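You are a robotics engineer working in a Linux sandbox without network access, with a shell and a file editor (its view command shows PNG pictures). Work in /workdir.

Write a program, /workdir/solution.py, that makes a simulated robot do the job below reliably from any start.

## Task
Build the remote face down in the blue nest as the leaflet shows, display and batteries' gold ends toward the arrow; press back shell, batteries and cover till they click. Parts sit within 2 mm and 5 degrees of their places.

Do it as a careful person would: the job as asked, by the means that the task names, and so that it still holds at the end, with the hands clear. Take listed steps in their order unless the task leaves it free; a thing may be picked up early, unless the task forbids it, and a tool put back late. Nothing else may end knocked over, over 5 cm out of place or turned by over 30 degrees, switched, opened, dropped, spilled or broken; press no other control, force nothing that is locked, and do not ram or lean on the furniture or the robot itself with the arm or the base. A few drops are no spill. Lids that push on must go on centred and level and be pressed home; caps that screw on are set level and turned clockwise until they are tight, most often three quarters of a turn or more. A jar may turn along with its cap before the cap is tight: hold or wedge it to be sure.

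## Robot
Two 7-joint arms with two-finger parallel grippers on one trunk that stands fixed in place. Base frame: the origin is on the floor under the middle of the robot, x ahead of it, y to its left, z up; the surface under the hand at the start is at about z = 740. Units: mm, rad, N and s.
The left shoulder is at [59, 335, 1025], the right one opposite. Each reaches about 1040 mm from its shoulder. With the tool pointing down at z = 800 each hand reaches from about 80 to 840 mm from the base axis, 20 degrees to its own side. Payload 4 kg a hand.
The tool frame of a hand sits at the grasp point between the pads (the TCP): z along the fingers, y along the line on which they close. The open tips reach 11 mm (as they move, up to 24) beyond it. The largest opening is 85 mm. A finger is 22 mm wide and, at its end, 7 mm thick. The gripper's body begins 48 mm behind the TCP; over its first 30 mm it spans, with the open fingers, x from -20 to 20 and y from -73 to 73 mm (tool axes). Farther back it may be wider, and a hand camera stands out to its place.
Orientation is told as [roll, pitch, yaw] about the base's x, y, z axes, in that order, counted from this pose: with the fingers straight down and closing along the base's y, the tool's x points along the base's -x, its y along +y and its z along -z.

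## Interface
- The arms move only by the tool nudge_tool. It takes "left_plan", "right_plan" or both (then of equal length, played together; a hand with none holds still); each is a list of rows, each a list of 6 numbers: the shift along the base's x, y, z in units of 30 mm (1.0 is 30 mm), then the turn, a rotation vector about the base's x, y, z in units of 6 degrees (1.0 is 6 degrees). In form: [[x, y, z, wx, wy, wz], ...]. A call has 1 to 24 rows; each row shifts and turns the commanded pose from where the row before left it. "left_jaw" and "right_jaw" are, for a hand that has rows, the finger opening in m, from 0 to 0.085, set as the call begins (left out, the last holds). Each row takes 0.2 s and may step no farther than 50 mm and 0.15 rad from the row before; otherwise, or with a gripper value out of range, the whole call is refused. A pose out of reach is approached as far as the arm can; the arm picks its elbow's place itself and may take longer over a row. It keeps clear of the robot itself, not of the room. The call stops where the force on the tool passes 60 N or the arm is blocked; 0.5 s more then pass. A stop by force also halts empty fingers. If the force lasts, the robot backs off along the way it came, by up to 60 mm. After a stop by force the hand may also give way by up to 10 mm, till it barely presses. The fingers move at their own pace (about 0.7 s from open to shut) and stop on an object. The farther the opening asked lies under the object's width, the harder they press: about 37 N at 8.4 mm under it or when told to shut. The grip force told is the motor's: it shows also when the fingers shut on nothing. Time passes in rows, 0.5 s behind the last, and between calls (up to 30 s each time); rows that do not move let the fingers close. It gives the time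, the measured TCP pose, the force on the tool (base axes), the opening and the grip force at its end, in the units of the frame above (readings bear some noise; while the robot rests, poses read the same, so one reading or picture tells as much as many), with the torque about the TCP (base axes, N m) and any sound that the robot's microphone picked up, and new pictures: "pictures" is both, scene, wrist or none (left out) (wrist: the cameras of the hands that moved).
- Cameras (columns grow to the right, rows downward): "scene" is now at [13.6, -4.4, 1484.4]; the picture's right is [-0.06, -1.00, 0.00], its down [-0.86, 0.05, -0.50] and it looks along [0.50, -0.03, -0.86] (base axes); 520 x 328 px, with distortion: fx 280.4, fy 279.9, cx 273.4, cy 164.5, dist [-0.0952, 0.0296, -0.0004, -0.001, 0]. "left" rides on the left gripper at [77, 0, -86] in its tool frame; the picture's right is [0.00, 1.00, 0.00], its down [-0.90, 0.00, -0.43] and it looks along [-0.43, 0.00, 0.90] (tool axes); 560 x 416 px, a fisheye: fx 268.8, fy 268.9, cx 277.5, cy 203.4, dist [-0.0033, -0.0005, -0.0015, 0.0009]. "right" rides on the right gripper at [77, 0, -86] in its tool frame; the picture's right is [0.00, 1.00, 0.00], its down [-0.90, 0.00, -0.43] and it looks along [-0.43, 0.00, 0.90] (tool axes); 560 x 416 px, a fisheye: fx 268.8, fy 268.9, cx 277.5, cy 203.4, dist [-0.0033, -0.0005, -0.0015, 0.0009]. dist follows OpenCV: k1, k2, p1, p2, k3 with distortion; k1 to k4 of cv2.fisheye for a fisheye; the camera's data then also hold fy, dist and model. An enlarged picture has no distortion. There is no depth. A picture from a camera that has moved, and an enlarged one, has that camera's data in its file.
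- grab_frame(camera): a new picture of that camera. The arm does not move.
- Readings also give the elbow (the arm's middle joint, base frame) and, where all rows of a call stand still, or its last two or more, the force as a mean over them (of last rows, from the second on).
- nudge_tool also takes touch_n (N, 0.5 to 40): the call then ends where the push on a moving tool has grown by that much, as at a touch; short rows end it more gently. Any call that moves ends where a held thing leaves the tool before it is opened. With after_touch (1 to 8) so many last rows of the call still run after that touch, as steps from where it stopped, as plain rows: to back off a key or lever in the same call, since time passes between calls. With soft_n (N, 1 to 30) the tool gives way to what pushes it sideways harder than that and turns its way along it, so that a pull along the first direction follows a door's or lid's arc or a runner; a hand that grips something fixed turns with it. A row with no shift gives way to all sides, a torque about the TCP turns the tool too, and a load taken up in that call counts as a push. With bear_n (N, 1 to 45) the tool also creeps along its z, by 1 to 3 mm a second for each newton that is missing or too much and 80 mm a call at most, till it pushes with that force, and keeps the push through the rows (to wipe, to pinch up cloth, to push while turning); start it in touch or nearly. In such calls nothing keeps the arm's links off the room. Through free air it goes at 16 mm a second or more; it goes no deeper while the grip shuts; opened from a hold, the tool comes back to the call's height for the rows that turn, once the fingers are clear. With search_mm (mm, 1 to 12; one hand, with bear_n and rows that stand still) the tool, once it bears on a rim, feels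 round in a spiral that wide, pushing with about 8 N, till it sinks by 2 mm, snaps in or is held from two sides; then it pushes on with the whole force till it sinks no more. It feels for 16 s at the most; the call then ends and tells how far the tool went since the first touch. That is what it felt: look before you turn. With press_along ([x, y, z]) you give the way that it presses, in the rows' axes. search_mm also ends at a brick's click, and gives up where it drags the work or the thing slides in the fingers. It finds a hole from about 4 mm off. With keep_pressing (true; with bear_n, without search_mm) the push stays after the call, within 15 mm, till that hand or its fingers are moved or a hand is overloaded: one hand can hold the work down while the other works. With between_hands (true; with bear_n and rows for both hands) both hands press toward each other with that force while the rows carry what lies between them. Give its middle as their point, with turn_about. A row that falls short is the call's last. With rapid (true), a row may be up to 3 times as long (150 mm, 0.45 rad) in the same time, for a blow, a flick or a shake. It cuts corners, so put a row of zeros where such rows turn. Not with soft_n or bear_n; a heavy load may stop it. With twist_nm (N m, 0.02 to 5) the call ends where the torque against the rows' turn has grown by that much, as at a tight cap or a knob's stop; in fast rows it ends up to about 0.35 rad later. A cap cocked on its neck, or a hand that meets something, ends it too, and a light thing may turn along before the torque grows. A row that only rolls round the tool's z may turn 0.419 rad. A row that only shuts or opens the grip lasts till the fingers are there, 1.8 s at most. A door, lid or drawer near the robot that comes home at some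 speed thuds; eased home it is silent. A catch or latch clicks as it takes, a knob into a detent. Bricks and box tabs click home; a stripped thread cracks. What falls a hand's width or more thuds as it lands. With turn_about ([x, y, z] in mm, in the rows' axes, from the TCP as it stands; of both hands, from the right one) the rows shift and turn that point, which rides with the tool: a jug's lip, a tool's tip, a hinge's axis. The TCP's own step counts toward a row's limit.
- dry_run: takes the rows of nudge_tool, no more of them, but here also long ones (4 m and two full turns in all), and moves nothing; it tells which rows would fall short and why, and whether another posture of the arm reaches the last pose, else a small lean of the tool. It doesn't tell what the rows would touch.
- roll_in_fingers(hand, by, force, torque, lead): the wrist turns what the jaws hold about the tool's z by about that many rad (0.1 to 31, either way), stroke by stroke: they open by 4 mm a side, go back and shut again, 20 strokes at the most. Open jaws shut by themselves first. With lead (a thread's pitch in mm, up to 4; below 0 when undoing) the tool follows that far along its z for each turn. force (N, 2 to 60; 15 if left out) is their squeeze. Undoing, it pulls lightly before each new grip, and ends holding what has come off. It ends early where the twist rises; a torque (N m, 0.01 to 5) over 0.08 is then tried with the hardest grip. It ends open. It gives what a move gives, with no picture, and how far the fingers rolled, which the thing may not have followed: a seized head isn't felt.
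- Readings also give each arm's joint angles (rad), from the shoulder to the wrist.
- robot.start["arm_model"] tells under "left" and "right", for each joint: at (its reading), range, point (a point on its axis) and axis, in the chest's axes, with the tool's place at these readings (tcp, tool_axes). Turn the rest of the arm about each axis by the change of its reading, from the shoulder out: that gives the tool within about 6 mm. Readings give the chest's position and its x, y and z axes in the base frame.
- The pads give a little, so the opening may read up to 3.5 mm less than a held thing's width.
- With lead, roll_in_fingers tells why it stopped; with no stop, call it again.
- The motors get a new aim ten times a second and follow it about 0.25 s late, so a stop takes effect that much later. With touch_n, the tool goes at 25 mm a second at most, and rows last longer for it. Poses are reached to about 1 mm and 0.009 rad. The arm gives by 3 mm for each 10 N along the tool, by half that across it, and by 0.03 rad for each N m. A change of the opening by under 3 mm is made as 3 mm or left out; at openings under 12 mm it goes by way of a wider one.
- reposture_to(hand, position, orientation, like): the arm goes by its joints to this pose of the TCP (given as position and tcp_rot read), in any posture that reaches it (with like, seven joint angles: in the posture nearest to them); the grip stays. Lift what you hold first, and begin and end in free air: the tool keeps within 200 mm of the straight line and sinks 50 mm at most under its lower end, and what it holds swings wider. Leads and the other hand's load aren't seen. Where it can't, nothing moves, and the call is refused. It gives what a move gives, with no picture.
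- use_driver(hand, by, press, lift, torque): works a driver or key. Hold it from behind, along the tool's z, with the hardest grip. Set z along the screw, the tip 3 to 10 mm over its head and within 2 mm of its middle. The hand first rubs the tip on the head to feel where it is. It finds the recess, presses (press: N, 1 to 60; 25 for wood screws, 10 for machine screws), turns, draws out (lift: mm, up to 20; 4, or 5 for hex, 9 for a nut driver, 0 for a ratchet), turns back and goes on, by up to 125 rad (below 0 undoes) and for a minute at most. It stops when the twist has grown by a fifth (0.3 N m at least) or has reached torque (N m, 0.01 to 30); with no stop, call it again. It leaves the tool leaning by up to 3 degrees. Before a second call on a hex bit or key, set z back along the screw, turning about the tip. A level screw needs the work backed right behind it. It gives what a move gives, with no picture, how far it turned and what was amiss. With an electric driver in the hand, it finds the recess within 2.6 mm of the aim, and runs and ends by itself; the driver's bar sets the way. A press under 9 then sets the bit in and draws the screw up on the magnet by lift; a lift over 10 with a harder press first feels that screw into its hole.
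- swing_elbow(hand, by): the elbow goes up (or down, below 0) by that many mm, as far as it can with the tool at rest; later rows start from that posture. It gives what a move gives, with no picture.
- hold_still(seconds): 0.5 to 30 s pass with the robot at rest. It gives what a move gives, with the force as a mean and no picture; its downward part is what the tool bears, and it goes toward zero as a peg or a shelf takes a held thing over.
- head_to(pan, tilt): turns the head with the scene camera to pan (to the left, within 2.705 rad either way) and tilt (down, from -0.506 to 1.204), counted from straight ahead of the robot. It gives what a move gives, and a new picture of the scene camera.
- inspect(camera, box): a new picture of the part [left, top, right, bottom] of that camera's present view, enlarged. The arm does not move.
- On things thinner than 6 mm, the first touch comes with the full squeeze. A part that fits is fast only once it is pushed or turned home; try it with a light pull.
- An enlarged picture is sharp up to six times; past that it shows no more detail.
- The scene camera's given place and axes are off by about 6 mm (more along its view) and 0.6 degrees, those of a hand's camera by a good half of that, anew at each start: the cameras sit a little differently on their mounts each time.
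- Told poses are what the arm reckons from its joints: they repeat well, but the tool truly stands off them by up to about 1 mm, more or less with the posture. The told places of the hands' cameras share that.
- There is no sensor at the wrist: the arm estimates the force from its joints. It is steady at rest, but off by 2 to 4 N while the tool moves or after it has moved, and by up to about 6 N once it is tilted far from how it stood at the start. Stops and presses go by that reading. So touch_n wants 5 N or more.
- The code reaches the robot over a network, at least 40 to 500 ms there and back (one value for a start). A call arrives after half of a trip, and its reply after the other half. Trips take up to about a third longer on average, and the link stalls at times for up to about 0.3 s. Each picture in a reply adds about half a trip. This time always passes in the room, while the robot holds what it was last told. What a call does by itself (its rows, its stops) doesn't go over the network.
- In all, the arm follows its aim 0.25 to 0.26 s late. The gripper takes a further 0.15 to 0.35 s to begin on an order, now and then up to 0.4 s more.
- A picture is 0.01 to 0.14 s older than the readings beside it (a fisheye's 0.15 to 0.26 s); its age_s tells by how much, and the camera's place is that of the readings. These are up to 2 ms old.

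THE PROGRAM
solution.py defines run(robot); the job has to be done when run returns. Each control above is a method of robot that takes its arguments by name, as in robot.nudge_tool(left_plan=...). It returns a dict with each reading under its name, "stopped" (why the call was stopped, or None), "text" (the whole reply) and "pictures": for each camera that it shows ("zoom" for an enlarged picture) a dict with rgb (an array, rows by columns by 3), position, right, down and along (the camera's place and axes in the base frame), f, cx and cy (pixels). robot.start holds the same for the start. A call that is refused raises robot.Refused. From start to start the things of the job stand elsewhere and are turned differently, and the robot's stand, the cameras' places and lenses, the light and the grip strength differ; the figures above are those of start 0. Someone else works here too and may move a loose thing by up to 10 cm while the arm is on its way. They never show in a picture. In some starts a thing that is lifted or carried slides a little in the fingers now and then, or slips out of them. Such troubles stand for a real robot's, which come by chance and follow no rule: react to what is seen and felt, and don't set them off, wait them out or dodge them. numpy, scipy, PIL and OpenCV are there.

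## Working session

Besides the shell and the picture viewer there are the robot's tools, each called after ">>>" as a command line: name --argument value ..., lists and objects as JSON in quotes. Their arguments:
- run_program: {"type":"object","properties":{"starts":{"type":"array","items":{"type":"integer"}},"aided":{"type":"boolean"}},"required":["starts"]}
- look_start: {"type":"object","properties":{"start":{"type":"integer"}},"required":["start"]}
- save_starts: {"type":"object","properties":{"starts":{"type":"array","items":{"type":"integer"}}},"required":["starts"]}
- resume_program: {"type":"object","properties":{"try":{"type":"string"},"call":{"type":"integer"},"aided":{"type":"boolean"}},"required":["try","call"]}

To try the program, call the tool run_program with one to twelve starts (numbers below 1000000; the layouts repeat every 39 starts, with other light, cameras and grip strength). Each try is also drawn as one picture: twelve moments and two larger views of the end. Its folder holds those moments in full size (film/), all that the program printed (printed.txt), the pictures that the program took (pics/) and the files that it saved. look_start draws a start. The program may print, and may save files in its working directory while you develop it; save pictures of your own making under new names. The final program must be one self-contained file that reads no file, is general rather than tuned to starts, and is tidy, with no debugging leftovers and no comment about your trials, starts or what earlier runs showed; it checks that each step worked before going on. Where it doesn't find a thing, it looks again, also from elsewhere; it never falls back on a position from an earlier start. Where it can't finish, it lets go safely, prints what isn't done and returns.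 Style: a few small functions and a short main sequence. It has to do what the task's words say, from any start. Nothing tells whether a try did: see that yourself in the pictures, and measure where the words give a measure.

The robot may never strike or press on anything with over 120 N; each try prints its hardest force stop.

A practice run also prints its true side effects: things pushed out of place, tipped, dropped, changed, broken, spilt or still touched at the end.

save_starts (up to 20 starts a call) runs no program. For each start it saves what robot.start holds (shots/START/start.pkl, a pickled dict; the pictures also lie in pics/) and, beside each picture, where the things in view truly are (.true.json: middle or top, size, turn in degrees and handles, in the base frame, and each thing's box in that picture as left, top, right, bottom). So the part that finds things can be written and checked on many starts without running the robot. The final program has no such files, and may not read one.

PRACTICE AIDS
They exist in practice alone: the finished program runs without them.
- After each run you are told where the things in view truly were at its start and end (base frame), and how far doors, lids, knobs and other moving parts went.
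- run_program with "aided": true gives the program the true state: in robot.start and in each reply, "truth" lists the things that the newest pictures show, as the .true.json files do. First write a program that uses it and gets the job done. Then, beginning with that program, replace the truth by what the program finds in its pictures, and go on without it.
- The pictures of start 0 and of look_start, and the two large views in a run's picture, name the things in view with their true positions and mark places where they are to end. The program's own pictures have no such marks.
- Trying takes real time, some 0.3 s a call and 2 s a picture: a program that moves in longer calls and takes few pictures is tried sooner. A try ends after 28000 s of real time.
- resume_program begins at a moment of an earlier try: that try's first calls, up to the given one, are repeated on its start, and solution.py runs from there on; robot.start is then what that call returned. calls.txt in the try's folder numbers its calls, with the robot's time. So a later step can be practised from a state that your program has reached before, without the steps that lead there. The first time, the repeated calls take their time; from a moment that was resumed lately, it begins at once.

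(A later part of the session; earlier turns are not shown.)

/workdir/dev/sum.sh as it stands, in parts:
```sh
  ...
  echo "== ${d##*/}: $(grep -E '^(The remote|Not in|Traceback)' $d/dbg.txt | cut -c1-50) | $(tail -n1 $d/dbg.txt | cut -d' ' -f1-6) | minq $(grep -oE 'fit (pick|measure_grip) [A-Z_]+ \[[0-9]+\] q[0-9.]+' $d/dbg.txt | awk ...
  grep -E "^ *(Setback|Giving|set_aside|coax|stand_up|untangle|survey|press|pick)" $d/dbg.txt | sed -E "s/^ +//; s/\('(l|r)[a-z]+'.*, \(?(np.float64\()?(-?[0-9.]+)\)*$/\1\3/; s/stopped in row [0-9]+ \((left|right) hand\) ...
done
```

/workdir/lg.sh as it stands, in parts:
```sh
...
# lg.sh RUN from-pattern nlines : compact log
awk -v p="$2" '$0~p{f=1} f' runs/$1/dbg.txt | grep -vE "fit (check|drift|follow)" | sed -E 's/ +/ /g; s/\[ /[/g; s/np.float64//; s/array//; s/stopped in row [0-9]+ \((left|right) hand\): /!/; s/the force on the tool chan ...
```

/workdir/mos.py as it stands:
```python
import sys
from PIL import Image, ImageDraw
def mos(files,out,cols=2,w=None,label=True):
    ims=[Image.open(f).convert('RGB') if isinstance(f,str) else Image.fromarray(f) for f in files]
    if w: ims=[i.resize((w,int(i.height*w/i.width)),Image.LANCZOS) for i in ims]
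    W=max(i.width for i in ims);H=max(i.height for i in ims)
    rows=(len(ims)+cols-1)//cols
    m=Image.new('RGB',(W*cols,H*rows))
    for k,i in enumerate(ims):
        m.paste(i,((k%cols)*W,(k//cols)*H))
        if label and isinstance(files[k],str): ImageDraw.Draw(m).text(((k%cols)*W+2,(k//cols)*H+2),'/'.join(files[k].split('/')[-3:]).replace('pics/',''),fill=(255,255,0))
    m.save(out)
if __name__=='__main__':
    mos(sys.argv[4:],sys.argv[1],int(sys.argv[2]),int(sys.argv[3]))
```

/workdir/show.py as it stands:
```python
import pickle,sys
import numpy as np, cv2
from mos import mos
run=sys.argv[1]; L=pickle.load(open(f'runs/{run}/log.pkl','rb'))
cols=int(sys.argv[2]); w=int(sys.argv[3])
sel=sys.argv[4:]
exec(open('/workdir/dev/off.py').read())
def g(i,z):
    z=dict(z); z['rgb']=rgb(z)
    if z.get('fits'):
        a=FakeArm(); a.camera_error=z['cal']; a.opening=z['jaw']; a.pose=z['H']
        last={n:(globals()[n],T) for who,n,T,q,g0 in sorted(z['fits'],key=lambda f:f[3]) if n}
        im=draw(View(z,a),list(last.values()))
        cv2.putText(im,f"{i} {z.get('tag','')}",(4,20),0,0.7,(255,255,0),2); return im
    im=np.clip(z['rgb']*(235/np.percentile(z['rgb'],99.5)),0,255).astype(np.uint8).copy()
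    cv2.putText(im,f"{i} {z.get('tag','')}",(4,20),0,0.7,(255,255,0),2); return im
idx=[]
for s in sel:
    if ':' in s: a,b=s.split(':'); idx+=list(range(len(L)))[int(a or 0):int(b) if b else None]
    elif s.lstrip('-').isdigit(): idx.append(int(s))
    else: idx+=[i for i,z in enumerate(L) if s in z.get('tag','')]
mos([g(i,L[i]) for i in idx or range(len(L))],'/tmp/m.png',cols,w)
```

View /tmp/m.png

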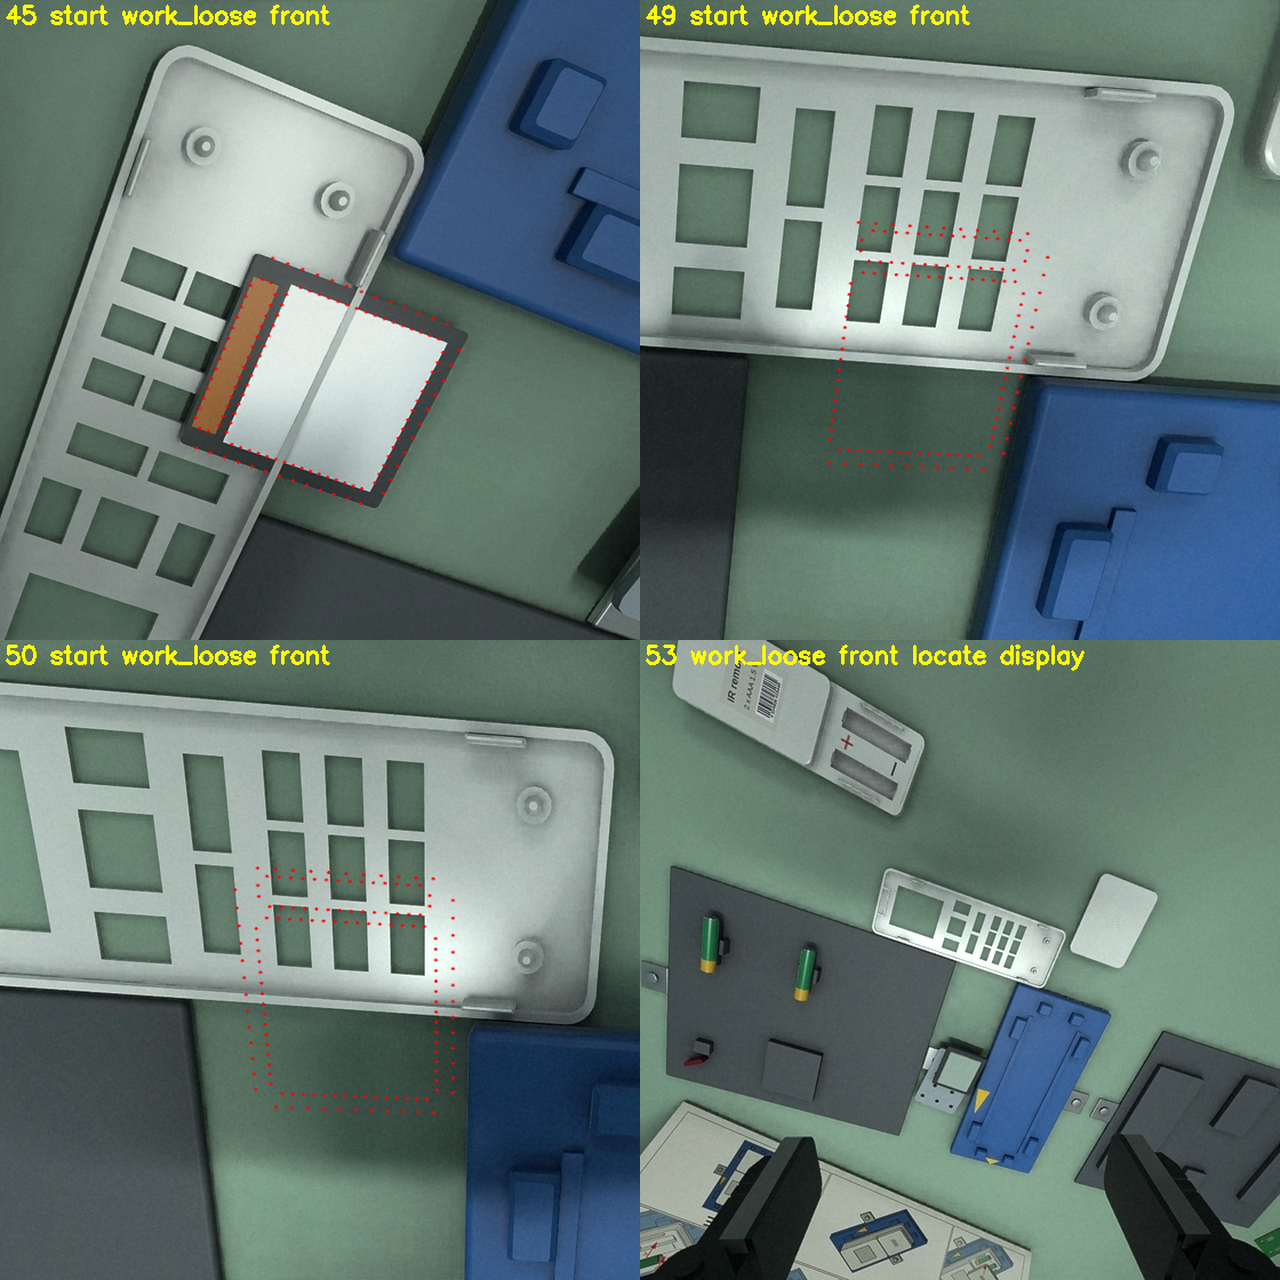

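```bash
cd /workdir && grep -vE "fit (check|drift|follow)|unfold|locate" runs/057_start78/dbg.txt | sed -E 's/ +/ /g; s/\[ /[/g; s/np.float64//; s/array//; s/stopped in row [0-9]+ \((left|right) hand\): /!/; s/the force on the tool changed.*/touch/; s/ w [0-9.]+ [0-9.]+//' | cut -c1-135 | sed -n '4,175p'
```

```text
nest [675.74 59.1 752. -0.13 0. 0. ] leaflet [157.2 -55.9 -10.5 -5.9 0. 0. ] [([2.23, -0.46, 0.22, 0.17, -0.16, 0.4 ]), array([-1.95, 2
 front shell FRONT [28.2 182.3 0.6 -147.8 1. -0.9]
 display DISPLAY [50. 215.5 0.1 -0.2 -0.7 -1. ]
 keypad KEYPAD [-208.8 28. -11.6 -90.1 -0.1 0.7]
 infrared window WINDOW [1.9 -265.2 -9.2 9. -2.2 0.8]
 circuit board BOARD [-22.4 368.7 -8.6 -34.9 -3.5 -0.1]
 back shell BACK [-0.9 -139.8 -7.8 5. 0.3 0.8]
 first battery BATTERY [-48. -290.9 5. 0.1 -0.7 -0.1]
 second battery BATTERY [-47.7 -215.9 5.1 -0.3 0.1 -0.1]
 battery cover COVER [26.6 -414.9 -8.5 26.1 2.5 6.9]
 => front shell FRONT [27.7 182.6 0.2 -147.7 0.2 -0.4] 
 => display DISPLAY [49.6 215.6 0.2 0.1 0.7 -1.4] 
untangle front shell 
 set_aside front shell 
 pick front shell ('left', ([0. , 0. , 21.3, 0. , 0. , 0. ]), 50.6, (-0.2))
 fit pick FRONT [22] q0.87 [27.7 182.7 0.2 -147.8 0.3 -0.4] d [0. -0.1 -0. -0.1 0.1 0. ]
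 mv l t159 [27.5 182. 20.8 -147.8 0.2 -0.4] miss [-0.2 -0.6 0. ] F [-0.6, -0.2, 1.3] 
 mv l t161 [27.9 182.3 22.1 -147.9 0.3 -0.4] miss F [-0.8, -0.2, 2.9] 
 mv l t164 [-45.8 175.3 72.4 -153.7 0.5 -0.5] miss [189.6 269.5 40.5] F [0.4, 0.4, 0.3] !the held thing left the tool; the commanded po
Setback: the left arm did not get through: !the held thing left the tool; the commanded pose is now the measured one
work_loose front shell 
 => front shell FRONT [3. 183.9 0.2 -149.7 0.4 0.5] 
 caught [-36.1 -16.1 0. 148. 1. -1.2] host [3. 183.9 0.2 -149.7 0.4 0.5]
 brace front shell 
 set_aside front shell 
 pick front shell ('left', ([0. , -0. , 21.3, 180. , 0. , 0. ]), 50.6, (-0.2))
 fit pick FRONT [27] q0.84 [3.7 183.9 0.3 -149.7 0.4 0.5] d [-0.6 0.3 0. -0. 0. -0. ]
 mv l t191 [3. 184.3 20.6 30. -0.1 -0.7] miss [-0.5 0.3 0.4] F [-0.7, 0.0, 2.1] 
 mv l t193 [4.4 184.7 21.9 30.2 -0.3 -0.5] miss F [-1.5, 0.9, 4.4] 
 mv l t204 [-111.7 -73.4 10.2 -179.2 0. 0.1] miss [0. -0. 2.6] F [-1.0, 1.5, 4.0] 
 mv l t206 [-111.7 -73.4 8.6 -179.2 0.1 0.1] miss F [0.0, 1.1, 2.6] 
work_loose front shell 
 => front shell FRONT [-111.3 -73.2 -11.8 0.8 0.6 -0.6] 
 caught [-36.2 -16.6 -0.6 148.4 -0.6 -1.7] host [-111.3 -73.2 -11.8 0.8 0.6 -0.6]
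 push_out front shell 
 mv r t234 [-152. -66.8 16.5 -89.4 21.2 -0.4] miss [0. 0.1 4.2] F [-0.1, -0.4, 2.1] !touch
 mv r t235 [-151.7 -66.7 16.2 -89.3 21.3 -0.3] miss [0.3 0.1 5.7] F [-2.6, -2.2, 11.6] 
 mv r t239 [-152. -76.1 16. -88.1 23.1 0.2] miss [-0.3 18.7 5.5] F [4.0, 25.4, 3.1] 
 mv r t243 [-152.5 -77. 16.2 -87.4 24. 0.4] miss [-0.9 27.2 6.7] F [6.0, 38.2, 1.2] 
 mv r t265 [-157. -78.9 16. -87.4 23.9 -0. ] miss [-5.4 27.7 7.5] F [0.2, 36.4, 5.3] 
 mv r t286 [-158.9 -79.7 16.2 -87.4 23.9 -0.3] miss [-7.3 27.8 8.7] F [-4.7, 35.0, 8.4] 
 mv r t308 [-159.2 -80.8 16.3 -87.4 23.9 -0.3] miss [-7.7 27.8 9.1] F [-4.7, 35.0, 8.9] 
 mv r t330 [-160.1 -81.9 16.4 -87.5 23.9 -0.4] miss [-8.6 27.8 9.5] F [-6.9, 34.3, 11.0] 
 mv r t351 [-159.8 -83.1 16.5 -87.8 24.1 -0.7] miss [-8.3 27.8 9.4] F [-7.4, 33.9, 12.6] 
 mv r t375 [-149.8 -120.3 17.4 -89.5 22.4 -0.5] miss [1.4 11.2 7.3] F [0.2, 0.0, 0.3] !the held thing left the tool; the commanded pose
 mv r t377 [-149.2 -118.6 16.2 -89.3 21.3 -0.4] miss [2.1 -1.3 6.1] F [-1.2, -3.7, 11.1] 
 mv r t378 [-149.1 -118.1 16.2 -89.3 21.3 -0.2] miss [2.2 -0.8 6.1] F [-0.2, -2.7, 10.8] 
 mv r t380 [-151.1 -116.7 35.5 -89.4 21.3 -0.4] miss [0.2 0.6 0.4] F [0.3, 1.2, -0.7] 
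work_loose front shell 
 => front shell FRONT [-124.2 -74.1 -6.6 4.9 -2.7 4.4] 
 caught [-35.9 -20.8 0. 148.9 0.5 -1.9] host [-124.2 -74.1 -6.6 4.9 -2.7 4.4]
 brace front shell 
 set_aside front shell 
 pick front shell ('right', ([0. , 0. , 21.3, 180. , 0. , 0. ]), 50.6, (0.0))
 fit pick FRONT [36] q0.89 [-124. -73.5 -6.5 4.8 -2.6 4.4] d [0.2 0.6 0. -0.1 0.1 0. ]
 mv r t409 [-125. -75.3 13.1 -175.2 2.8 -4.4] miss [-0.1 -0.1 -0.2] F [1.4, 0.6, 2.0] 
 mv r t411 [-125. -75.5 13.9 -175.2 2.5 -4.3] miss F [1.5, 0.8, 4.1] 
 mv r t418 [-110.8 -73.1 9. -179.2 -0.2 0.1] miss [0.2 0.2 2.5] F [0.5, 0.6, 1.0] !touch
 mv r t420 [-110.8 -73.1 9. -179.2 -0.2 0.1] miss F [0.7, 0.9, 0.6] 
work_loose front shell 
 => front shell FRONT [-111.4 -73.2 -11.2 0.6 -0.1 -2.3] 
 caught [-35.9 -21.2 -1. 149.1 1.2 -5. ] host [-111.4 -73.2 -11.2 0.6 -0.1 -2.3]
 push_out front shell 
 mv r t442 [-154. -66.6 16.8 -89.4 19.9 0.2] miss [0.4 0.2 4.4] F [0.6, 0.0, 0.9] !touch
 mv r t444 [-154. -66.5 16.5 -89.3 19.9 0.5] miss [0. 0.1 5.7] F [-0.6, -1.7, 10.2] 
 mv r t448 [-154.1 -76. 16.4 -88.1 21.5 0.7] miss [-0.3 18.6 5.6] F [4.1, 26.5, 1.5] 
 mv r t453 [-152.3 -100.2 18.3 -89. 20.3 0.6] miss [1.3 3.9 8.5] F [1.1, 5.6, 10.9] 
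 mv r t475 [-151.7 -98.9 18. -89.1 19.4 0.6] miss [1.9 -1.8 6.5] F [0.3, -4.5, 12.0] 
 mv r t476 [-151.8 -98.1 18.2 -89.2 19.5 0.6] miss [1.8 -1. 6.7] F [0.7, -3.3, 11.7] 
 mv r t478 [-154.5 -96.9 36.8 -89.1 19.5 0.2] miss [-0.9 0.2 0.3] F [0.2, 0.4, -1.4] 
work_loose front shell 
 => front shell FRONT [-115.7 -75. -11.9 2.5 -0.5 -1.2] 
 caught [-36.4 -20.7 0.6 149.3 -0.4 -1.6] host [-115.7 -75. -11.9 2.5 -0.5 -1.2]
 push_out front shell 
 mv r t501 [-159.1 -69.7 16.9 -87.4 20.8 0.3] miss [0.5 0.4 5.4] F [0.9, 1.0, 3.2] !touch
 mv r t502 [-159. -69.6 16.6 -87.2 20.8 0.4] miss [0.1 0.1 5.7] F [-1.9, -1.0, 13.0] 
 mv r t507 [-159.2 -77.3 16.4 -86. 22.7 1.4] miss [-1.3 20.4 5.5] F [3.7, 30.1, 4.5] 
 mv r t510 [-160.5 -78.8 16.9 -85.5 23.3 1.7] miss [-2.9 26.6 7. ] F [3.9, 38.6, 3.9] 
 mv r t532 [-163.7 -80.4 18.2 -85.4 23.3 1.2] miss [-6.2 27.6 8.5] F [-1.7, 37.5, 9.0] 
 mv r t554 [-165.1 -81.2 18. -85.4 23.4 1.1] miss [-7.6 27.7 8.4] F [-2.7, 37.3, 9.5] 
 mv r t575 [-165.4 -81.5 18.1 -85.4 23.4 1.1] miss [-7.9 27.7 8.5] F [-3.4, 36.7, 10.0] 
 mv r t597 [-165.4 -81.7 18.2 -85.5 23.4 1. ] miss [-7.9 27.7 8.4] F [-4.0, 36.9, 10.5] 
 mv r t618 [-165.3 -81.9 18.3 -85.5 23.4 0.9] miss [-7.9 27.7 8.2] F [-4.2, 36.9, 10.4] 
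 mv r t640 [-165.4 -82.1 18.3 -85.5 23.4 0.9] miss [-8. 27.7 8.1] F [-3.7, 36.8, 10.3] 
 mv r t662 [-165.4 -82.3 18.4 -85.5 23.4 0.9] miss [-8. 27.7 8. ] F [-4.0, 37.2, 10.3] 
 mv r t683 [-165.5 -82.5 18.4 -85.5 23.4 0.9] miss [-8.1 27.7 7.8] F [-3.6, 37.5, 8.4] 
 mv r t705 [-165.6 -82.7 18.5 -85.5 23.4 0.9] miss [-8.2 27.7 8.5] F [-4.0, 37.2, 10.2] 
 mv r t726 [-165.6 -82.9 18.6 -85.5 23.4 0.9] miss [-8.2 27.7 8.4] F [-4.1, 37.3, 10.1] 
 mv r t751 [-155.7 -126.6 17.5 -87. 21.1 1.2] miss [0.8 4.4 5.1] F [0.6, 5.5, 9.4] 
 mv r t773 [-154.7 -129.2 16.6 -87.2 20.5 1.2] miss [1.9 -2.1 5.2] F [0.2, -2.2, 9.1] 
 mv r t774 [-155. -128.5 16.5 -87.2 20.5 1.2] miss [1.6 -1.4 5.1] F [0.1, -2.1, 9.2] 
 mv r t776 [-156.8 -127. 36.5 -87.4 20.6 0.7] miss [-0.2 0.1 0.1] F [0.5, -0.6, -0.8] 
work_loose front shell 
 => front shell FRONT [-124.3 -77.5 -8.8 5.5 -1.6 -2. ] 
 caught [-36.2 -23. -1.6 150. 1. -3.5] host [-124.3 -77.5 -8.8 5.5 -1.6 -2. ]
 brace front shell 
 set_aside front shell 
 pick front shell ('right', ([0. , 0. , 21.3, 180. , 0. , 0. ]), 50.6, (-0.0))
 fit pick FRONT [49] q0.89 [-124.4 -77.4 -8.9 5.5 -1.7 -2. ] d [-0. 0.1 -0.1 -0. -0.1 0. ]
 mv r t802 [-125.2 -76.8 10.8 -174.9 1.6 2.1] miss [-0.1 -0.1 -0.2] F [0.6, 1.4, 1.0] 
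 mv r t804 [-125.3 -76.6 11.7 -174.8 1.9 2.3] miss F [0.7, 1.2, 2.4] 
 mv r t811 [-110.6 -73.2 10.7 -179.6 0. 0.3] miss [-0. 0. 4.1] F [0.5, 1.5, 1.0] !touch
 mv r t813 [-110.6 -73.2 10.8 -179.7 -0.1 0.3] miss F [0.8, 1.8, -0.3] 
work_loose front shell 
 => front shell FRONT [-110.8 -74. -11.2 0.4 -0.3 -1.6] 
 caught [-36.1 -22.6 -0.1 150.1 1.5 -4.1] host [-110.8 -74. -11.2 0.4 -0.3 -1.6]
 push_out front shell 
 mv r t835 [-153.9 -68.8 17.1 -89.8 20.3 0.2] miss [0.4 0.5 4.7] F [-0.6, 0.2, 2.8] !touch
 mv r t837 [-153.7 -68.8 16.8 -89.7 20.4 0.3] miss [0.2 0. 5.7] F [-3.0, -0.2, 12.0] 
 mv r t841 [-154.1 -77.9 16.4 -88.6 22.3 0.9] miss [-0.3 18.9 5.3] F [3.0, 28.7, 3.9] 
 mv r t845 [-155. -79. 16.7 -88. 23.1 1.1] miss [-1.3 27.1 6.6] F [3.6, 39.1, 2.8] 
 mv r t867 [-157.6 -80.3 18.4 -87.8 23.2 0.9] miss [-3.9 27.8 9.3] F [-1.4, 38.9, 9.1] 
 mv r t888 [-158.9 -80.7 18.1 -87.8 23.2 0.8] miss [-5.2 27.9 9.2] F [-2.6, 39.1, 9.9] 
 mv r t910 [-159.3 -81.3 18.1 -87.9 23.2 0.7] miss [-5.6 28. 8.9] F [-3.1, 38.0, 10.3] 
 mv r t932 [-159.2 -81.5 18.1 -87.9 23.2 0.7] miss [-5.5 27.9 8.7] F [-2.0, 39.7, 8.2] 
 mv r t953 [-160.7 -82. 18.2 -87.9 23.2 0.5] miss [-7. 28. 9.1] F [-4.8, 38.9, 10.9] 
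 mv r t975 [-160.8 -82.2 18.3 -87.9 23.2 0.5] miss [-7.1 28. 8.6] F [-4.3, 39.4, 9.1] 
 mv r t996 [-161.8 -82.8 18.3 -87.9 23.2 0.4] miss [-8.1 28. 8.6] F [-5.2, 38.7, 9.9] 
 mv r t1018 [-161.9 -83. 18.4 -87.9 23.2 0.3] miss [-8.2 28. 8.6] F [-5.7, 38.8, 9.9] 
 mv r t1039 [-162. -83.2 18.5 -88. 23.2 0.3] miss [-8.3 28. 8.7] F [-5.8, 38.7, 9.9] 
 mv r t1061 [-161.8 -83.2 18.7 -88. 23.2 0.3] miss [-8.1 28. 8.6] F [-6.0, 37.9, 10.3] 
 mv r t1086 [-153.8 -79.3 19. -89.5 20.9 0.3] miss [0. 0.9 8.6] F [-3.0, 0.6, 16.1] 
 mv r t1088 [-153.8 -79.3 19. -89.5 20.9 0.3] miss [0. 0.9 8.6] F [-3.2, 0.7, 16.1] 
 mv r t1090 [-154. -81.3 35.3 -89.6 20.7 0.2] miss [-0.2 -1.1 -0.1] F [-0.2, 1.1, 0.5] 
work_loose front shell 
 => front shell FRONT [-115.6 -76.2 -11.5 4.3 0. -2.1] 
 caught [-36.1 -23.5 -0.7 150.4 -0.9 -0.9] host [-115.6 -76.2 -11.5 4.3 0. -2.1]
 push_out front shell 
 mv r t1111 [-159. -75.3 17. -85.6 20.1 -0.2] miss [0.3 -0.2 4.7] F [0.4, 1.1, 1.6] !touch
 mv r t1113 [-158.9 -75.3 16.6 -85.6 20.1 -0.1] miss [0.1 0. 5.6] F [-2.1, -0.9, 11.4] 
 mv r t1117 [-159.8 -80.3 16.6 -84.2 22.1 0.8] miss [-2.9 22.9 5.6] F [1.3, 31.7, 3.3] 
 mv r t1120 [-160.3 -81.1 16.7 -84. 22.4 0.9] miss [-3.7 27.2 6.7] F [1.1, 36.7, 4.2] 
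 mv r t1142 [-162.8 -82.5 17.9 -83.9 22.4 0.7] miss [-6.4 27.5 8.9] F [-3.4, 35.5, 8.4] 
 mv r t1164 [-163.3 -83.1 17.9 -83.8 22.5 0.6] miss [-6.9 27.6 9.2] F [-4.8, 36.6, 10.1] 
 mv r t1185 [-163.4 -83.4 17.9 -83.9 22.6 0.6] miss [-7. 27.6 9. ] F [-5.2, 36.4, 10.5] 
 mv r t1207 [-163.4 -83.5 18. -83.9 22.6 0.6] miss [-7. 27.6 8.8] F [-4.5, 37.2, 8.3] 
 mv r t1228 [-164.2 -83.7 18. -83.9 22.5 0.5] miss [-7.8 27.5 9.5] F [-6.6, 35.0, 11.0] 
 mv r t1250 [-164.1 -83.8 18.1 -84. 22.5 0.5] miss [-7.7 27.5 9. ] F [-6.5, 34.9, 11.3] 
 mv r t1275 [-159. -78.2 16.3 -85.5 20. 0.3] miss [-0.4 2.2 6.9] F [-2.6, 1.1, 12.3] 
 mv r t1276 [-158.9 -78.2 16.3 -85.5 20. 0.4] miss [-0.3 2.2 6.9] F [-2.6, 1.2, 12.3] 
 mv r t1278 [-158.8 -79.8 34. -85.7 19.8 0.2] miss [-0.2 0.6 -0.4] F [-0.8, 1.0, -1.7] 
work_loose front shell 
 => front shell FRONT [-115.4 -76.5 -11.5 4.4 -0.3 -1.4] 
 caught [-36. -24. 0.4 151.1 0.7 -1.9] host [-115.4 -76.5 -11.5 4.4 -0.3 -1.4]
 push_out front shell 
 mv r t1297 [-159.6 -76.3 17. -85.8 20.4 0.2] miss [-0.4 0.1 4.9] F [0.5, 1.1, 1.3] !touch
 mv r t1298 [-159.4 -76.2 16.7 -85.8 20.5 0.3] miss [0.2 0.1 5.7] F [-2.2, -0.8, 11.2] 
 mv r t1303 [-159.5 -81.9 17. -84.2 22.8 1. ] miss [-2. 22.3 6. ] F [1.3, 32.0, 2.9] 
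 mv r t1306 [-160.3 -82.9 16.9 -83.7 23.2 1.2] miss [-3.2 27.1 6.9] F [1.4, 38.8, 2.3] 
 mv r t1330 [-157.3 -104.8 19.2 -83.8 23.1 1.5] miss [-1.8 25.7 7.7] F [1.4, 35.1, 5.8] 
 mv r t1352 [-153. -128.9 15.8 -85.5 20.5 1. ] miss [2.8 -2.1 5.2] F [-0.1, -2.4, 8.1] 
 mv r t1354 [-153.2 -127.9 15.8 -85.4 20.6 1. ] miss [2.6 -1.1 5.2] F [0.0, -1.5, 7.9] 
 mv r t1356 [-155.7 -126.9 35.3 -85.5 20.6 0.4] miss [0.1 -0.1 -0.2] F [-0.5, 0.9, -1.7] 
work_loose front shell 
 => front shell FRONT [-118.8 -74.2 -11.1 2.2 -0.1 -2.3] 
 caught [-36.3 -24.7 -1.6 151.3 -1.2 -1.3] host [-118.8 -74.2 -11.1 2.2 -0.1 -2.3]
 push_out front shell 
 mv r t1378 [-162.8 -72.6 17.2 -88. 19.8 0. ] miss [0.1 0.3 4.5] F [0.6, 1.6, 1.4] !touch
 mv r t1379 [-162.6 -72.5 16.8 -87.9 19.8 0.1] miss [0.2 0.1 5.6] F [-2.0, -0.5, 11.2] 
 mv r t1384 [-162.4 -81.8 17. -86.7 21.7 0.7] miss [-0.6 18.8 5.8] F [1.8, 27.9, 3.5] 
 mv r t1388 [-163.4 -83.1 17. -86.1 22.6 0.9] miss [-1.9 26.8 6.8] F [3.2, 41.0, 2.1] 
 mv r t1410 [-166.9 -84.7 16.9 -86.1 22.5 0.4] miss [-5.5 27.6 7.7] F [-3.1, 39.3, 6.2] 
 mv r t1431 [-168.4 -86.7 17.2 -86.1 22.5 0.3] miss [-7.1 27.6 9. ] F [-5.0, 38.6, 8.9] 
 mv r t1453 [-168.5 -88.1 17.2 -86. 22.5 0.3] miss [-7.3 27.6 9.2] F [-5.5, 38.1, 10.5] 
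 mv r t1475 [-168.6 -89.3 17.1 -86. 22.5 0.2] miss [-7.5 27.7 8.4] F [-6.4, 37.9, 9.1] 
 mv r t1496 [-168.7 -90.6 17.2 -86.1 22.5 0.2] miss [-7.6 27.6 8.5] F [-6.5, 37.8, 9.3] 
 mv r t1518 [-168.9 -92.3 17.1 -86. 22.5 0.1] miss [-7.9 27.5 8.4] F [-6.4, 37.7, 9.5] 
 mv r t1540 [-168.5 -93.6 17.6 -86.1 22.5 0.2] miss [-7.5 27.7 8.9] F [-6.5, 37.9, 9.1] 
 mv r t1561 [-168.5 -95.1 17.3 -86. 22.5 0.2] miss [-7.6 27.5 8.4] F [-6.4, 37.7, 9.6] 
 mv r t1584 [-164.5 -106.3 19.8 -86.3 22.5 0.6] miss [-3.9 26.7 7.9] F [-2.1, 36.9, 6.9] 
 mv r t1606 [-158.8 -131. 18.1 -88.1 19.7 0.3] miss [1.9 -2.4 5.3] F [-0.1, -2.1, 11.7] 
 mv r t1608 [-158.6 -130.5 18.2 -88.1 19.7 0.3] miss [2.1 -1.9 5.4] F [0.1, -1.9, 11.3] 
```

```bash
cd /workdir && grep -n "fit check DISPLAY" runs/057_start78/dbg.txt | awk '$0~/q0\.[6-9]/' | sed -E 's/ +/ /g' | cut -c1-110; grep -vE "fit (check|drift|follow)|unfold|locate" runs/057_start78/dbg.txt | sed -E 's/ +/ /g; s/\[ /[/g; s/np.float64//; s/array//; s/stopped in row [0-9]+ \((left|right) hand\): /!/; s/the force on the tool changed.*/touch/; s/ w [0-9.]+ [0-9.]+//' | cut -c1-135 | sed -n '176,260p' | grep -v " mv "
```

```text
20: fit check DISPLAY [20, 21] q0.88 [ 49.6 215.6 0.2 0.1 0.7 -1.4] d [-0.5 0.1 0. 0.4 1.4 -0.4]
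37: fit check DISPLAY [25, 26] q0.88 [ 26. 216. 0.4 -1.7 0.4 -1.5] d [ 0.1 -0. 0.4 0.2 0.4 0.7]
51: fit check DISPLAY [30, 31] q0.95 [-147.3 -90.3 -11.8 149.1 -0.7 -0.9] d [-0.1 0.5 -0.6 0.4 -1.6 -0.5]
74: fit check DISPLAY [34, 35] q0.67 [-156.8 -95.1 -9.3 153.6 0.3 -6. ] d [-2.4 0.4 1. 0.3 0.9 0.8]
75: fit check DISPLAY [34, 35] q0.91 [-158. -97.8 -9.9 153.8 0.5 -7.1] d [-0. -0. -0. 0. 0. 0.]
91: fit check DISPLAY [39, 40] q0.79 [-147. -94.9 -11.4 149.8 2.5 -3.1] d [-0.2 0.4 -1. 0.2 0.7 -3.1]
105: fit check DISPLAY [43, 44] q0.91 [-151.1 -97.3 -11.2 151.8 0.6 -0.8] d [ 0.6 -0.3 1.5 0.1 -1.6 3.4]
133: fit check DISPLAY [47, 48] q0.88 [-158.1 -103.9 -10.6 155.5 3.5 -2.6] d [-1.4 2. -2.1 0.7 1.4 -2. ]
147: fit check DISPLAY [52, 53] q0.81 [-146.7 -96.9 -10.8 150.5 2.6 -2.8] d [ 0.1 -0.5 1.4 0.1 0.5 -0.6]
171: fit check DISPLAY [56, 57] q0.91 [-149.9 -102.4 -11.4 154.7 0.1 1. ] d [-0.4 0.8 -0.5 0.1 -2.5 3.2]
191: fit check DISPLAY [60, 61] q0.86 [-149.5 -103.2 -10.8 155.5 1.7 -0.8] d [-0.4 0.4 1.1 0.7 1.7 -1. ]
206: fit check DISPLAY [64, 65] q0.90 [-154.2 -100.3 -11.8 153.4 -0. 0.7] d [-0.1 0.8 -1.9 0.1 -2. 0.6]
233: fit check DISPLAY [68, 69] q0.89 [-162.2 -116.6 -11. 164.1 1.7 -1.9] d [-0. -0. -0. 0. -0. 0.]
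249: fit check DISPLAY [73, 74] q0.93 [ -97.8 -73.9 -8.5 -111.9 1.4 1.3] d [ 0.9 0.5 -1. -0.1 -0.8 -0.2]
263: fit check DISPLAY [78, 79] q0.94 [-102.5 -75.3 -8.4 -113.3 1.1 0.2] d [-0. -0.4 0.6 0.2 -0.4 -0.6]
277: fit check DISPLAY [83, 84] q0.90 [ -96.2 -71.6 -11.5 -111.4 1.9 -1.6] d [-0.4 0.2 -0.7 -0.3 1.5 0.5]
work_loose front shell 
 => front shell FRONT [-130.9 -78. -11.2 5.5 -0.4 -1.8] 
 caught [-34.9 -35.3 -0.7 158.6 0.7 -3.5] host [-130.9 -78. -11.2 5.5 -0.4 -1.8]
 brace front shell 
 set_aside front shell 
 pick front shell ('left', ([12. , 0. , 21.3, 180. , 0. , 0. ]), 50.6, (0.3))
 fit pick FRONT [70] q0.98 [-130.1 -77.6 -11.3 5.8 -0.4 -1.8] d [0.8 0.4 -0.1 0.3 -0. -0. ]
work_loose front shell 
 => front shell FRONT [-132.8 -37.7 -10.3 89.5 0.4 -5.2] 
 caught [-35.9 -35.4 -1.7 158.5 -0.1 -3.7] host [-132.8 -37.7 -10.3 89.5 0.4 -5.2]
 brace front shell 
 set_aside front shell 
 pick front shell ('left', ([12. , -1.7, 19.3, 180. , 0. , -5.2]), 50.6, (3.7))
 fit pick FRONT [75] q0.98 [-132.9 -37.4 -10.3 89.5 0.3 -5.2] d [0.2 0. -0.1 -0. -0.1 -0. ]
Setback: the grip on the front shell missed
work_loose front shell 
 => front shell FRONT [-136.3 -38.3 -10.4 88. 0.2 -4.7] 
 caught [-35.8 -35.1 -1. 158.7 -0.5 -4.2] host [-136.3 -38.3 -10.4 88. 0.2 -4.7]
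 brace front shell 
 set_aside front shell 
 pick front shell ('left', ([36. , -1.5, 19.4, 0. , 0. , 4.7]), 50.6, (4.2))
 fit pick FRONT [80] q0.95 [-136.2 -38.1 -10.4 88. 0.1 -4.7] d [0.3 -0.1 -0. 0. -0. 0. ]
work_loose front shell 
 => front shell FRONT [-131.8 -36.3 -11.1 90.2 -0.1 -2.3] 
 caught [-35.4 -35.4 -1.7 158.3 1. -3.7] host [-131.8 -36.3 -11.1 90.2 -0.1 -2.3]
 push_out front shell 
Giving up: the display would not come loose
Not in place: front shell, display, keypad, infrared window, circuit board, back shell, first battery, second battery, battery cover
cpu 68 MB 431 pictures 85 done []
```

```bash
cd /workdir && python show.py 057_start78 3 520 30 43 56 68 73 83; tail -12 runs/057_start78/dbg.txt | cut -c1-170
```

```text
      caught [-35.4 -35.4  -1.7 158.3   1.   -3.7] host [-131.8  -36.3  -11.1   90.2   -0.1   -2.3]
  push_out front shell 
      mv r t1738 [-122.2  -81.2   18.3    0.1   19.8    0.3] miss [ 0.4 -0.3  5.2] F [-1.3, 2.1, 1.9] w 14.1 0.1 stopped in row 6 (right hand): the force on the tool chan
      mv r t1739 [-122.2  -81.2   18.     0.1   19.7    0.3] miss [0.  0.  5.7] F [-4.1, 0.2, 10.6] w 14.1 0.6   
      mv r t1745 [-107.3  -80.3   17.     0.8   21.6   -0.4] miss [-13.1   0.7   4.7] F [-26.1, -4.4, 15.4] w 14.4 19.0   
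      mv r t1749 [-105.9  -80.1   17.5    1.1   24.    -0.8] miss [-26.7   0.9   2.5] F [-36.0, -1.4, 11.4] w 14.1 17.6   
      mv r t1771 [-78.2 -80.4  19.    0.1  19.1   0.6] miss [2.7 0.6 5. ] F [0.1, -0.1, 0.6] w 14.1 0.0 stopped in row 1 (right hand): the held thing left the tool; the c
      mv r t1773 [-78.4 -80.5  18.6  -0.   19.4   0.6] miss [2.5 0.5 4.6] F [1.9, 0.8, 6.6] w 14.1 0.5   
      mv r t1775 [-80.5 -81.4  38.7  -0.1  19.8   0.2] miss [ 0.4 -0.4 -0.3] F [-0.5, 1.8, -2.7] w 14.1 0.0   
Giving up: the display would not come loose
Not in place: front shell, display, keypad, infrared window, circuit board, back shell, first battery, second battery, battery cover
cpu 68 MB 431 pictures 85 done []
```

View /tmp/m.png

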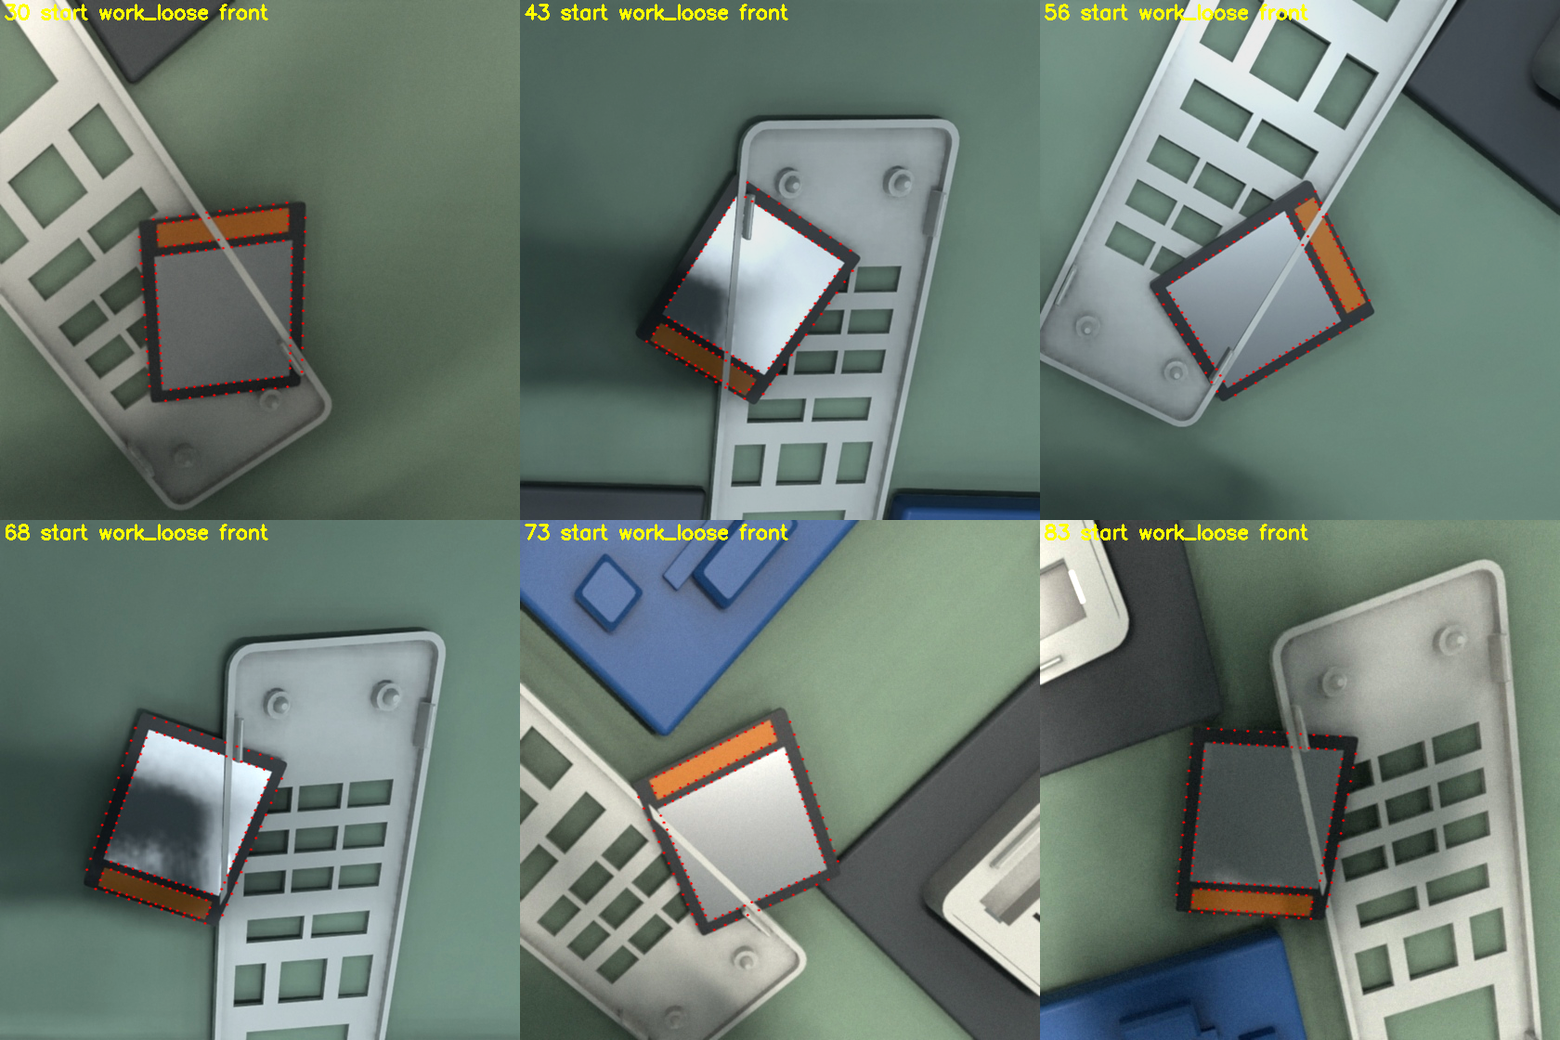

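```bash
cd /workdir && grep -vE "fit (check|drift|follow)|unfold|locate" runs/057_start110/dbg.txt | sed -E 's/ +/ /g; s/\[ /[/g; s/np.float64//; s/array//; s/stopped in row [0-9]+ \((left|right) hand\): /!/; s/the force on the tool changed.*/touch/; s/ w [0-9.]+ [0-9.]+//' | cut -c1-135 | grep -v " mv " | sed -n '4,90p'
```

```text
nest [674.68 109.98 752. 0.04 0. 0. ] leaflet [172.2 107.8 -10.5 6. 0. 0. ] [([1.12, -4.38, -4.63, 0.31, 0.37, 0.29]), array([1.83, -1.
 front shell FRONT [21.3 207.1 0.5 0.3 -0.4 2.6]
 display DISPLAY [49.8 214.7 -1.2 -0.3 0.9 -1.3]
 keypad KEYPAD [-87.6 54.5 -4.7 9.8 -0.8 -22.6]
 infrared window WINDOW [-50.8 -182.9 -8.3 170.7 -1.5 0.7]
 circuit board BOARD [-242.2 109.9 -12. -119.1 0.4 0.9]
 back shell BACK [-15.3 -93.6 -8. 12.7 0.2 -0.8]
 first battery BATTERY [-47.4 -290.8 4.1 0.3 -1.1 -0.1]
 second battery BATTERY [-47.7 -215.7 4.6 0.2 -1.4 -0.2]
 battery cover COVER [-196.6 -227.8 -12.5 164.6 0.8 -6.6]
 => front shell FRONT [21.8 207.1 0.6 0.3 -0.1 1. ] 
 => display DISPLAY [49.8 214.9 0.8 -0.2 1.6 0.9] 
untangle front shell 
 set_aside front shell 
 pick front shell ('left', ([-12. , 0. , 21.3, 180. , 0. , 0. ]), 50.6, (-0.0))
 fit pick FRONT [22] q0.84 [22.1 207.2 0.6 0.2 -0.2 1. ] d [0.3 0.1 0. -0. -0.1 0. ]
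work_loose front shell 
 => front shell FRONT [-235. -109.2 -11.1 -0.1 -0.1 1.4] 
 caught [27.6 7.9 -1.1 -0.4 2.3 -1. ] host [-235. -109.2 -11.1 -0.1 -0.1 1.4]
 brace front shell 
 => keypad KEYPAD [-87.4 54.1 -4.9 9.9 -0.6 -22.1] 
 set_aside keypad 
 pick keypad ('left', ([0. , -0. , 17.9, 90. , 0. , 0. ]), 67, (0.4))
 fit pick KEYPAD [29] q1.00 [-87.1 54.9 -5.2 9.8 -0.6 -22.1] d [0.4 0.7 -0. -0.1 0. -0. ]
work_loose front shell 
 => front shell FRONT [-234.7 -109.2 -11.6 -0.1 -0.3 1.8] 
 caught [27.7 7.8 0. -0.4 1.6 -2.2] host [-234.7 -109.2 -11.6 -0.1 -0.3 1.8]
 brace front shell 
 set_aside front shell 
 pick front shell ('left', ([-14.1, 0. , 23. , -0. , 12. , 0. ]), 50.6, (3.6))
 fit pick FRONT [34] q0.86 [-234.9 -109.4 -11.6 -0.1 -0.3 1.8] d [-0.2 -0.3 -0. 0. 0.1 -0. ]
Setback: the left arm did not get through: !the held thing left the tool; the commanded pose is now the measured one
work_loose front shell 
 => front shell FRONT [-222.1 -58.3 -7.4 48.9 -2.9 3.3] 
 caught [28.1 7.8 -0.7 -0.4 0.3 -1.6] host [-222.1 -58.3 -7.4 48.9 -2.9 3.3]
 brace front shell 
 set_aside front shell 
 pick front shell ('left', ([-12. , -0. , 21.3, 180. , 0. , 0. ]), 50.6, (0.3))
 fit pick FRONT [39] q0.85 [-222.2 -58.7 -7.4 48.9 -2.9 3.3] d [-0.4 -0.2 0. -0. 0. -0. ]
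work_loose front shell 
 => front shell FRONT [-132.7 100.4 -11.1 -90.1 -0.2 0.8] 
 caught [27.7 7.8 -0.9 -0.8 2.5 0.1] host [-132.7 100.4 -11.1 -90.1 -0.2 0.8]
 push_out front shell 
work_loose front shell 
 => front shell FRONT [-105.4 104.8 -7.7 -102.3 0.2 12.5] 
 caught [28.2 23.7 -9.5 -2.3 -0.5 -12.8] host [-105.4 104.8 -7.7 -102.3 0.2 12.5]
 brace front shell 
 set_aside front shell 
 pick front shell ('left', ([-11.3, 2.6, 21.8, -177.5, 21.9, 6.7]), 50.6, (54.9))
 fit pick FRONT [48] q0.95 [-105.4 105. -7.7 -102.4 0.2 12.4] d [-0.2 -0. 0.1 -0.1 -0. -0. ]
work_loose front shell 
 => front shell FRONT [-130. 101.9 -9.4 -90.2 0. 5. ] 
 caught [30. 43.2 -5.6 -14.5 -1.6 -4.8] host [-130. 101.9 -9.4 -90.2 0. 5. ]
 brace front shell 
 set_aside front shell 
 pick front shell ('left', ([-12. , 0. , 21.5, 180. , 0. , 0. ]), 50.6, (0.6))
 fit pick FRONT [53] q0.98 [-130.1 102.1 -9.5 -90.2 -0.1 5. ] d [-0.2 -0.1 -0.1 0. -0.1 0. ]
work_loose front shell 
 => front shell FRONT [-132.8 102.4 -10.1 -89.6 -0.2 4.5] 
 caught [31.1 47.1 -5.5 -14.6 -1.7 -5. ] host [-132.8 102.4 -10.1 -89.6 -0.2 4.5]
 brace front shell 
 set_aside front shell 
 pick front shell ('left', ([-12. , 0.7, 20.5, 180. , 0. , 2.2]), 50.6, (1.2))
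 fit pick FRONT [58] q1.00 [-132.4 102.4 -10.1 -89.7 -0.1 4.5] d [-0. 0.4 0. -0. 0. 0. ]
work_loose front shell 
 => front shell FRONT [-131.1 103.3 -9.8 -89.6 0. 4.4] 
 caught [31.3 47. -5.3 -12.2 -1.2 -4.7] host [-131.1 103.3 -9.8 -89.6 0. 4.4]
 brace front shell 
 set_aside front shell 
 pick front shell ('left', ([-12. , 0. , 21.5, 180. , 0. , 0. ]), 50.6, (0.6))
 fit pick FRONT [63] q1.00 [-130.7 103.3 -9.9 -89.6 -0. 4.4] d [-0.1 0.4 -0.1 0. -0. 0. ]
Setback: the grip on the front shell missed
work_loose front shell 
 => front shell FRONT [-129.2 102.6 -11.8 -91. -0.3 -0.3] 
 => front shell FRONT [-129. 102.5 -12.1 -91.1 0. -0.6] 
pick front shell ('left', ([-52.9, -0. , 26.6, -0. , -12. , -0. ]), 50.6, (213.5))
 fit pick FRONT [70] q0.95 [-129. 102.2 -12.1 -91.1 0. -0.5] d [0.3 0. -0. 0. -0. 0. ]
Setback: the left arm did not get through: !the held thing left the tool; the commanded pose is now the measured one
 => front shell FRONT [-129.3 103.3 -12. -91. -0.3 0. ] 
pick front shell ('left', ([2.1, 0. , 26.2, 0. , -12. , 0. ]), 50.6, (170.5))
 fit pick FRONT [73] q1.00 [-129. 103.2 -12.1 -91. -0.2 0. ] d [0.1 0.4 -0.1 -0. 0.1 -0. ]
insert 
 fit measure_grip FRONT [74] q0.92 [-0. -0. 25.1 0.1 0.2 0.1] d [-0.1 -0.1 -0.5 0. 0.2 0.1]
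 fit measure_grip FRONT [74] q0.93 [0.2 -0. 24.8 0.1 0.1 0.1] d [0.2 -0.1 -0.7 0. 0.1 0.1]
 fit measure_grip FRONT [75] q0.93 [0.7 0.1 10.4 -0.4 0.1 0.1] d [0.4 0.3 0.1 0. 0. -0. ]
 fit measure_grip FRONT [75] q0.93 [0.7 0.1 10.4 -0.4 0.1 0.1] d [0.3 0.3 0.1 0. 0.1 0. ]
 => front shell FRONT [0.2 -0.2 -0.1 0.1 -0.1 0.4] off [0.2 -0.2 -0.1 0.1 -0.1 0.4]
```

```bash
cd /workdir && cat dev/fake.py dev/chk.py; grep -n "infrared" runs/057_start86/dbg.txt | sed -E 's/ +/ /g' | cut -c1-150 | head -20; grep -E "^nest" runs/057_start86/dbg.txt | cut -c1-120
```

```text
"""fake(RUN) -> a Bench as after take_stock, from the debug log"""
exec(open('/workdir/dev/chk.py').read())
import re
def fake(run):
    txt=open(f'/workdir/runs/{run}/dbg.txt').read()
    nums=lambda s:[float(x) for x in s.split()]
    class R: start=None
    R.start={'pictures':{'left':None,'right':None},'text':''}
    for h,s in (('left',1),('right',-1)): R.start.update({h+'_position':[370,280*s,1020],h+'_tcp_rot':[0,0,.3*s],h+'_grip_width':85,h+'_joint angles':[0,0,0,0,0,1,0]})
    b=Bench(R)
    m=re.search(r'^nest \[(.*?)\] leaflet \[(.*?)\]',txt,re.M); b.nest=b.shell=pose(*nums(m[1])); b.leaflet=b.nest@pose(*nums(m[2]))
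    for p in b.parts:
        m=re.search(r'^    '+p.name+r' (\w+) \[(.*?)\]',txt,re.M)
        if m: p.shape=globals()[m[1]]; p.pose=b.nest@pose(*nums(m[2]))
    return b
exec(open('/workdir/dev/off.py').read())
def V(z):
    z=dict(z); z['rgb']=rgb(z); a=FakeArm(); a.camera_error=z['cal']; a.opening=z['jaw']; a.pose=z['H']; return View(z,a)
def pairs(run,name=None):
    L=pickle.load(open(f'/workdir/runs/{run}/log.pkl','rb')); i=0
    while i<len(L)-1:
        F=[f for f in L[i]['fits'] if f[0]=='check' and name in (None,f[1])]
        if F: yield i,[V(L[i]),V(L[i+1])],F; i+=1
        i+=1
def nestof(run): return true_nest(int(run.split('start')[1]))
def runs(*pats): return sorted(f.split('/')[-2] for p in pats for f in glob.glob(f'/workdir/runs/{p}/log.pkl'))
def multi(views, shape, guess, doubt):
    tries=[fit(views,shape,guess@pose(x,y),(1.2,.7,.5),doubt) for x,y in product((-1.3,0,1.3),repeat=2)]
    return max(tries+[fit(views,shape,guess,(4,3,2,1.2,.7,.5),doubt)],key=lambda f:f[1])
10: infrared window WINDOW [ -1. -274.7 -8.9 165.6 0.4 1.1]
152:locate infrared window 
154: => infrared window WINDOW [ -0.7 -274.7 -8. 166.2 -0.7 0.9] 
155:pick infrared window ('right', array([ -1.4, 0. , 29.5, 180. , -12. , 0. ]), 18, np.float64(0.2))
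168:locate infrared window 
179: => infrared window WINDOW [73.4 0.4 0.4 -0.8 -0.7 -0.2] off [ 0.9 0.2 -1.6 -0.8 -0.7 -0.2]
180:pick infrared window ('left', array([ 1.4, -0. , 30.1, 0. , -12. , 0. ]), 18, np.float64(0.8))
193:locate infrared window 
202: => infrared window WINDOW [102.4 -1.3 -12.3 0.9 0.3 0.7] off [ 29.9 -1.9 -14.3 0.7 0.3 0.7]
203:set_aside infrared window 
204:Setback: there is no way to move the infrared window aside
205:locate infrared window 
207: => infrared window WINDOW [102.6 -1.2 -12.5 0.3 0.5 0.5] 
208:set_aside infrared window 
209:Setback: there is no way to move the infrared window aside
210:locate infrared window 
212: => infrared window WINDOW [103.3 -1.4 -11.6 0.6 -2.5 0.4] 
213:set_aside infrared window 
214:Setback: there is no way to move the infrared window aside
215:locate infrared window 
nest [624.39  60.54 752.     0.07   0.     0.  ] leaflet [155.8 148.6 -10.5 -12.1   0.    0. ] [array([ 0.62,  1.72,  5.
```

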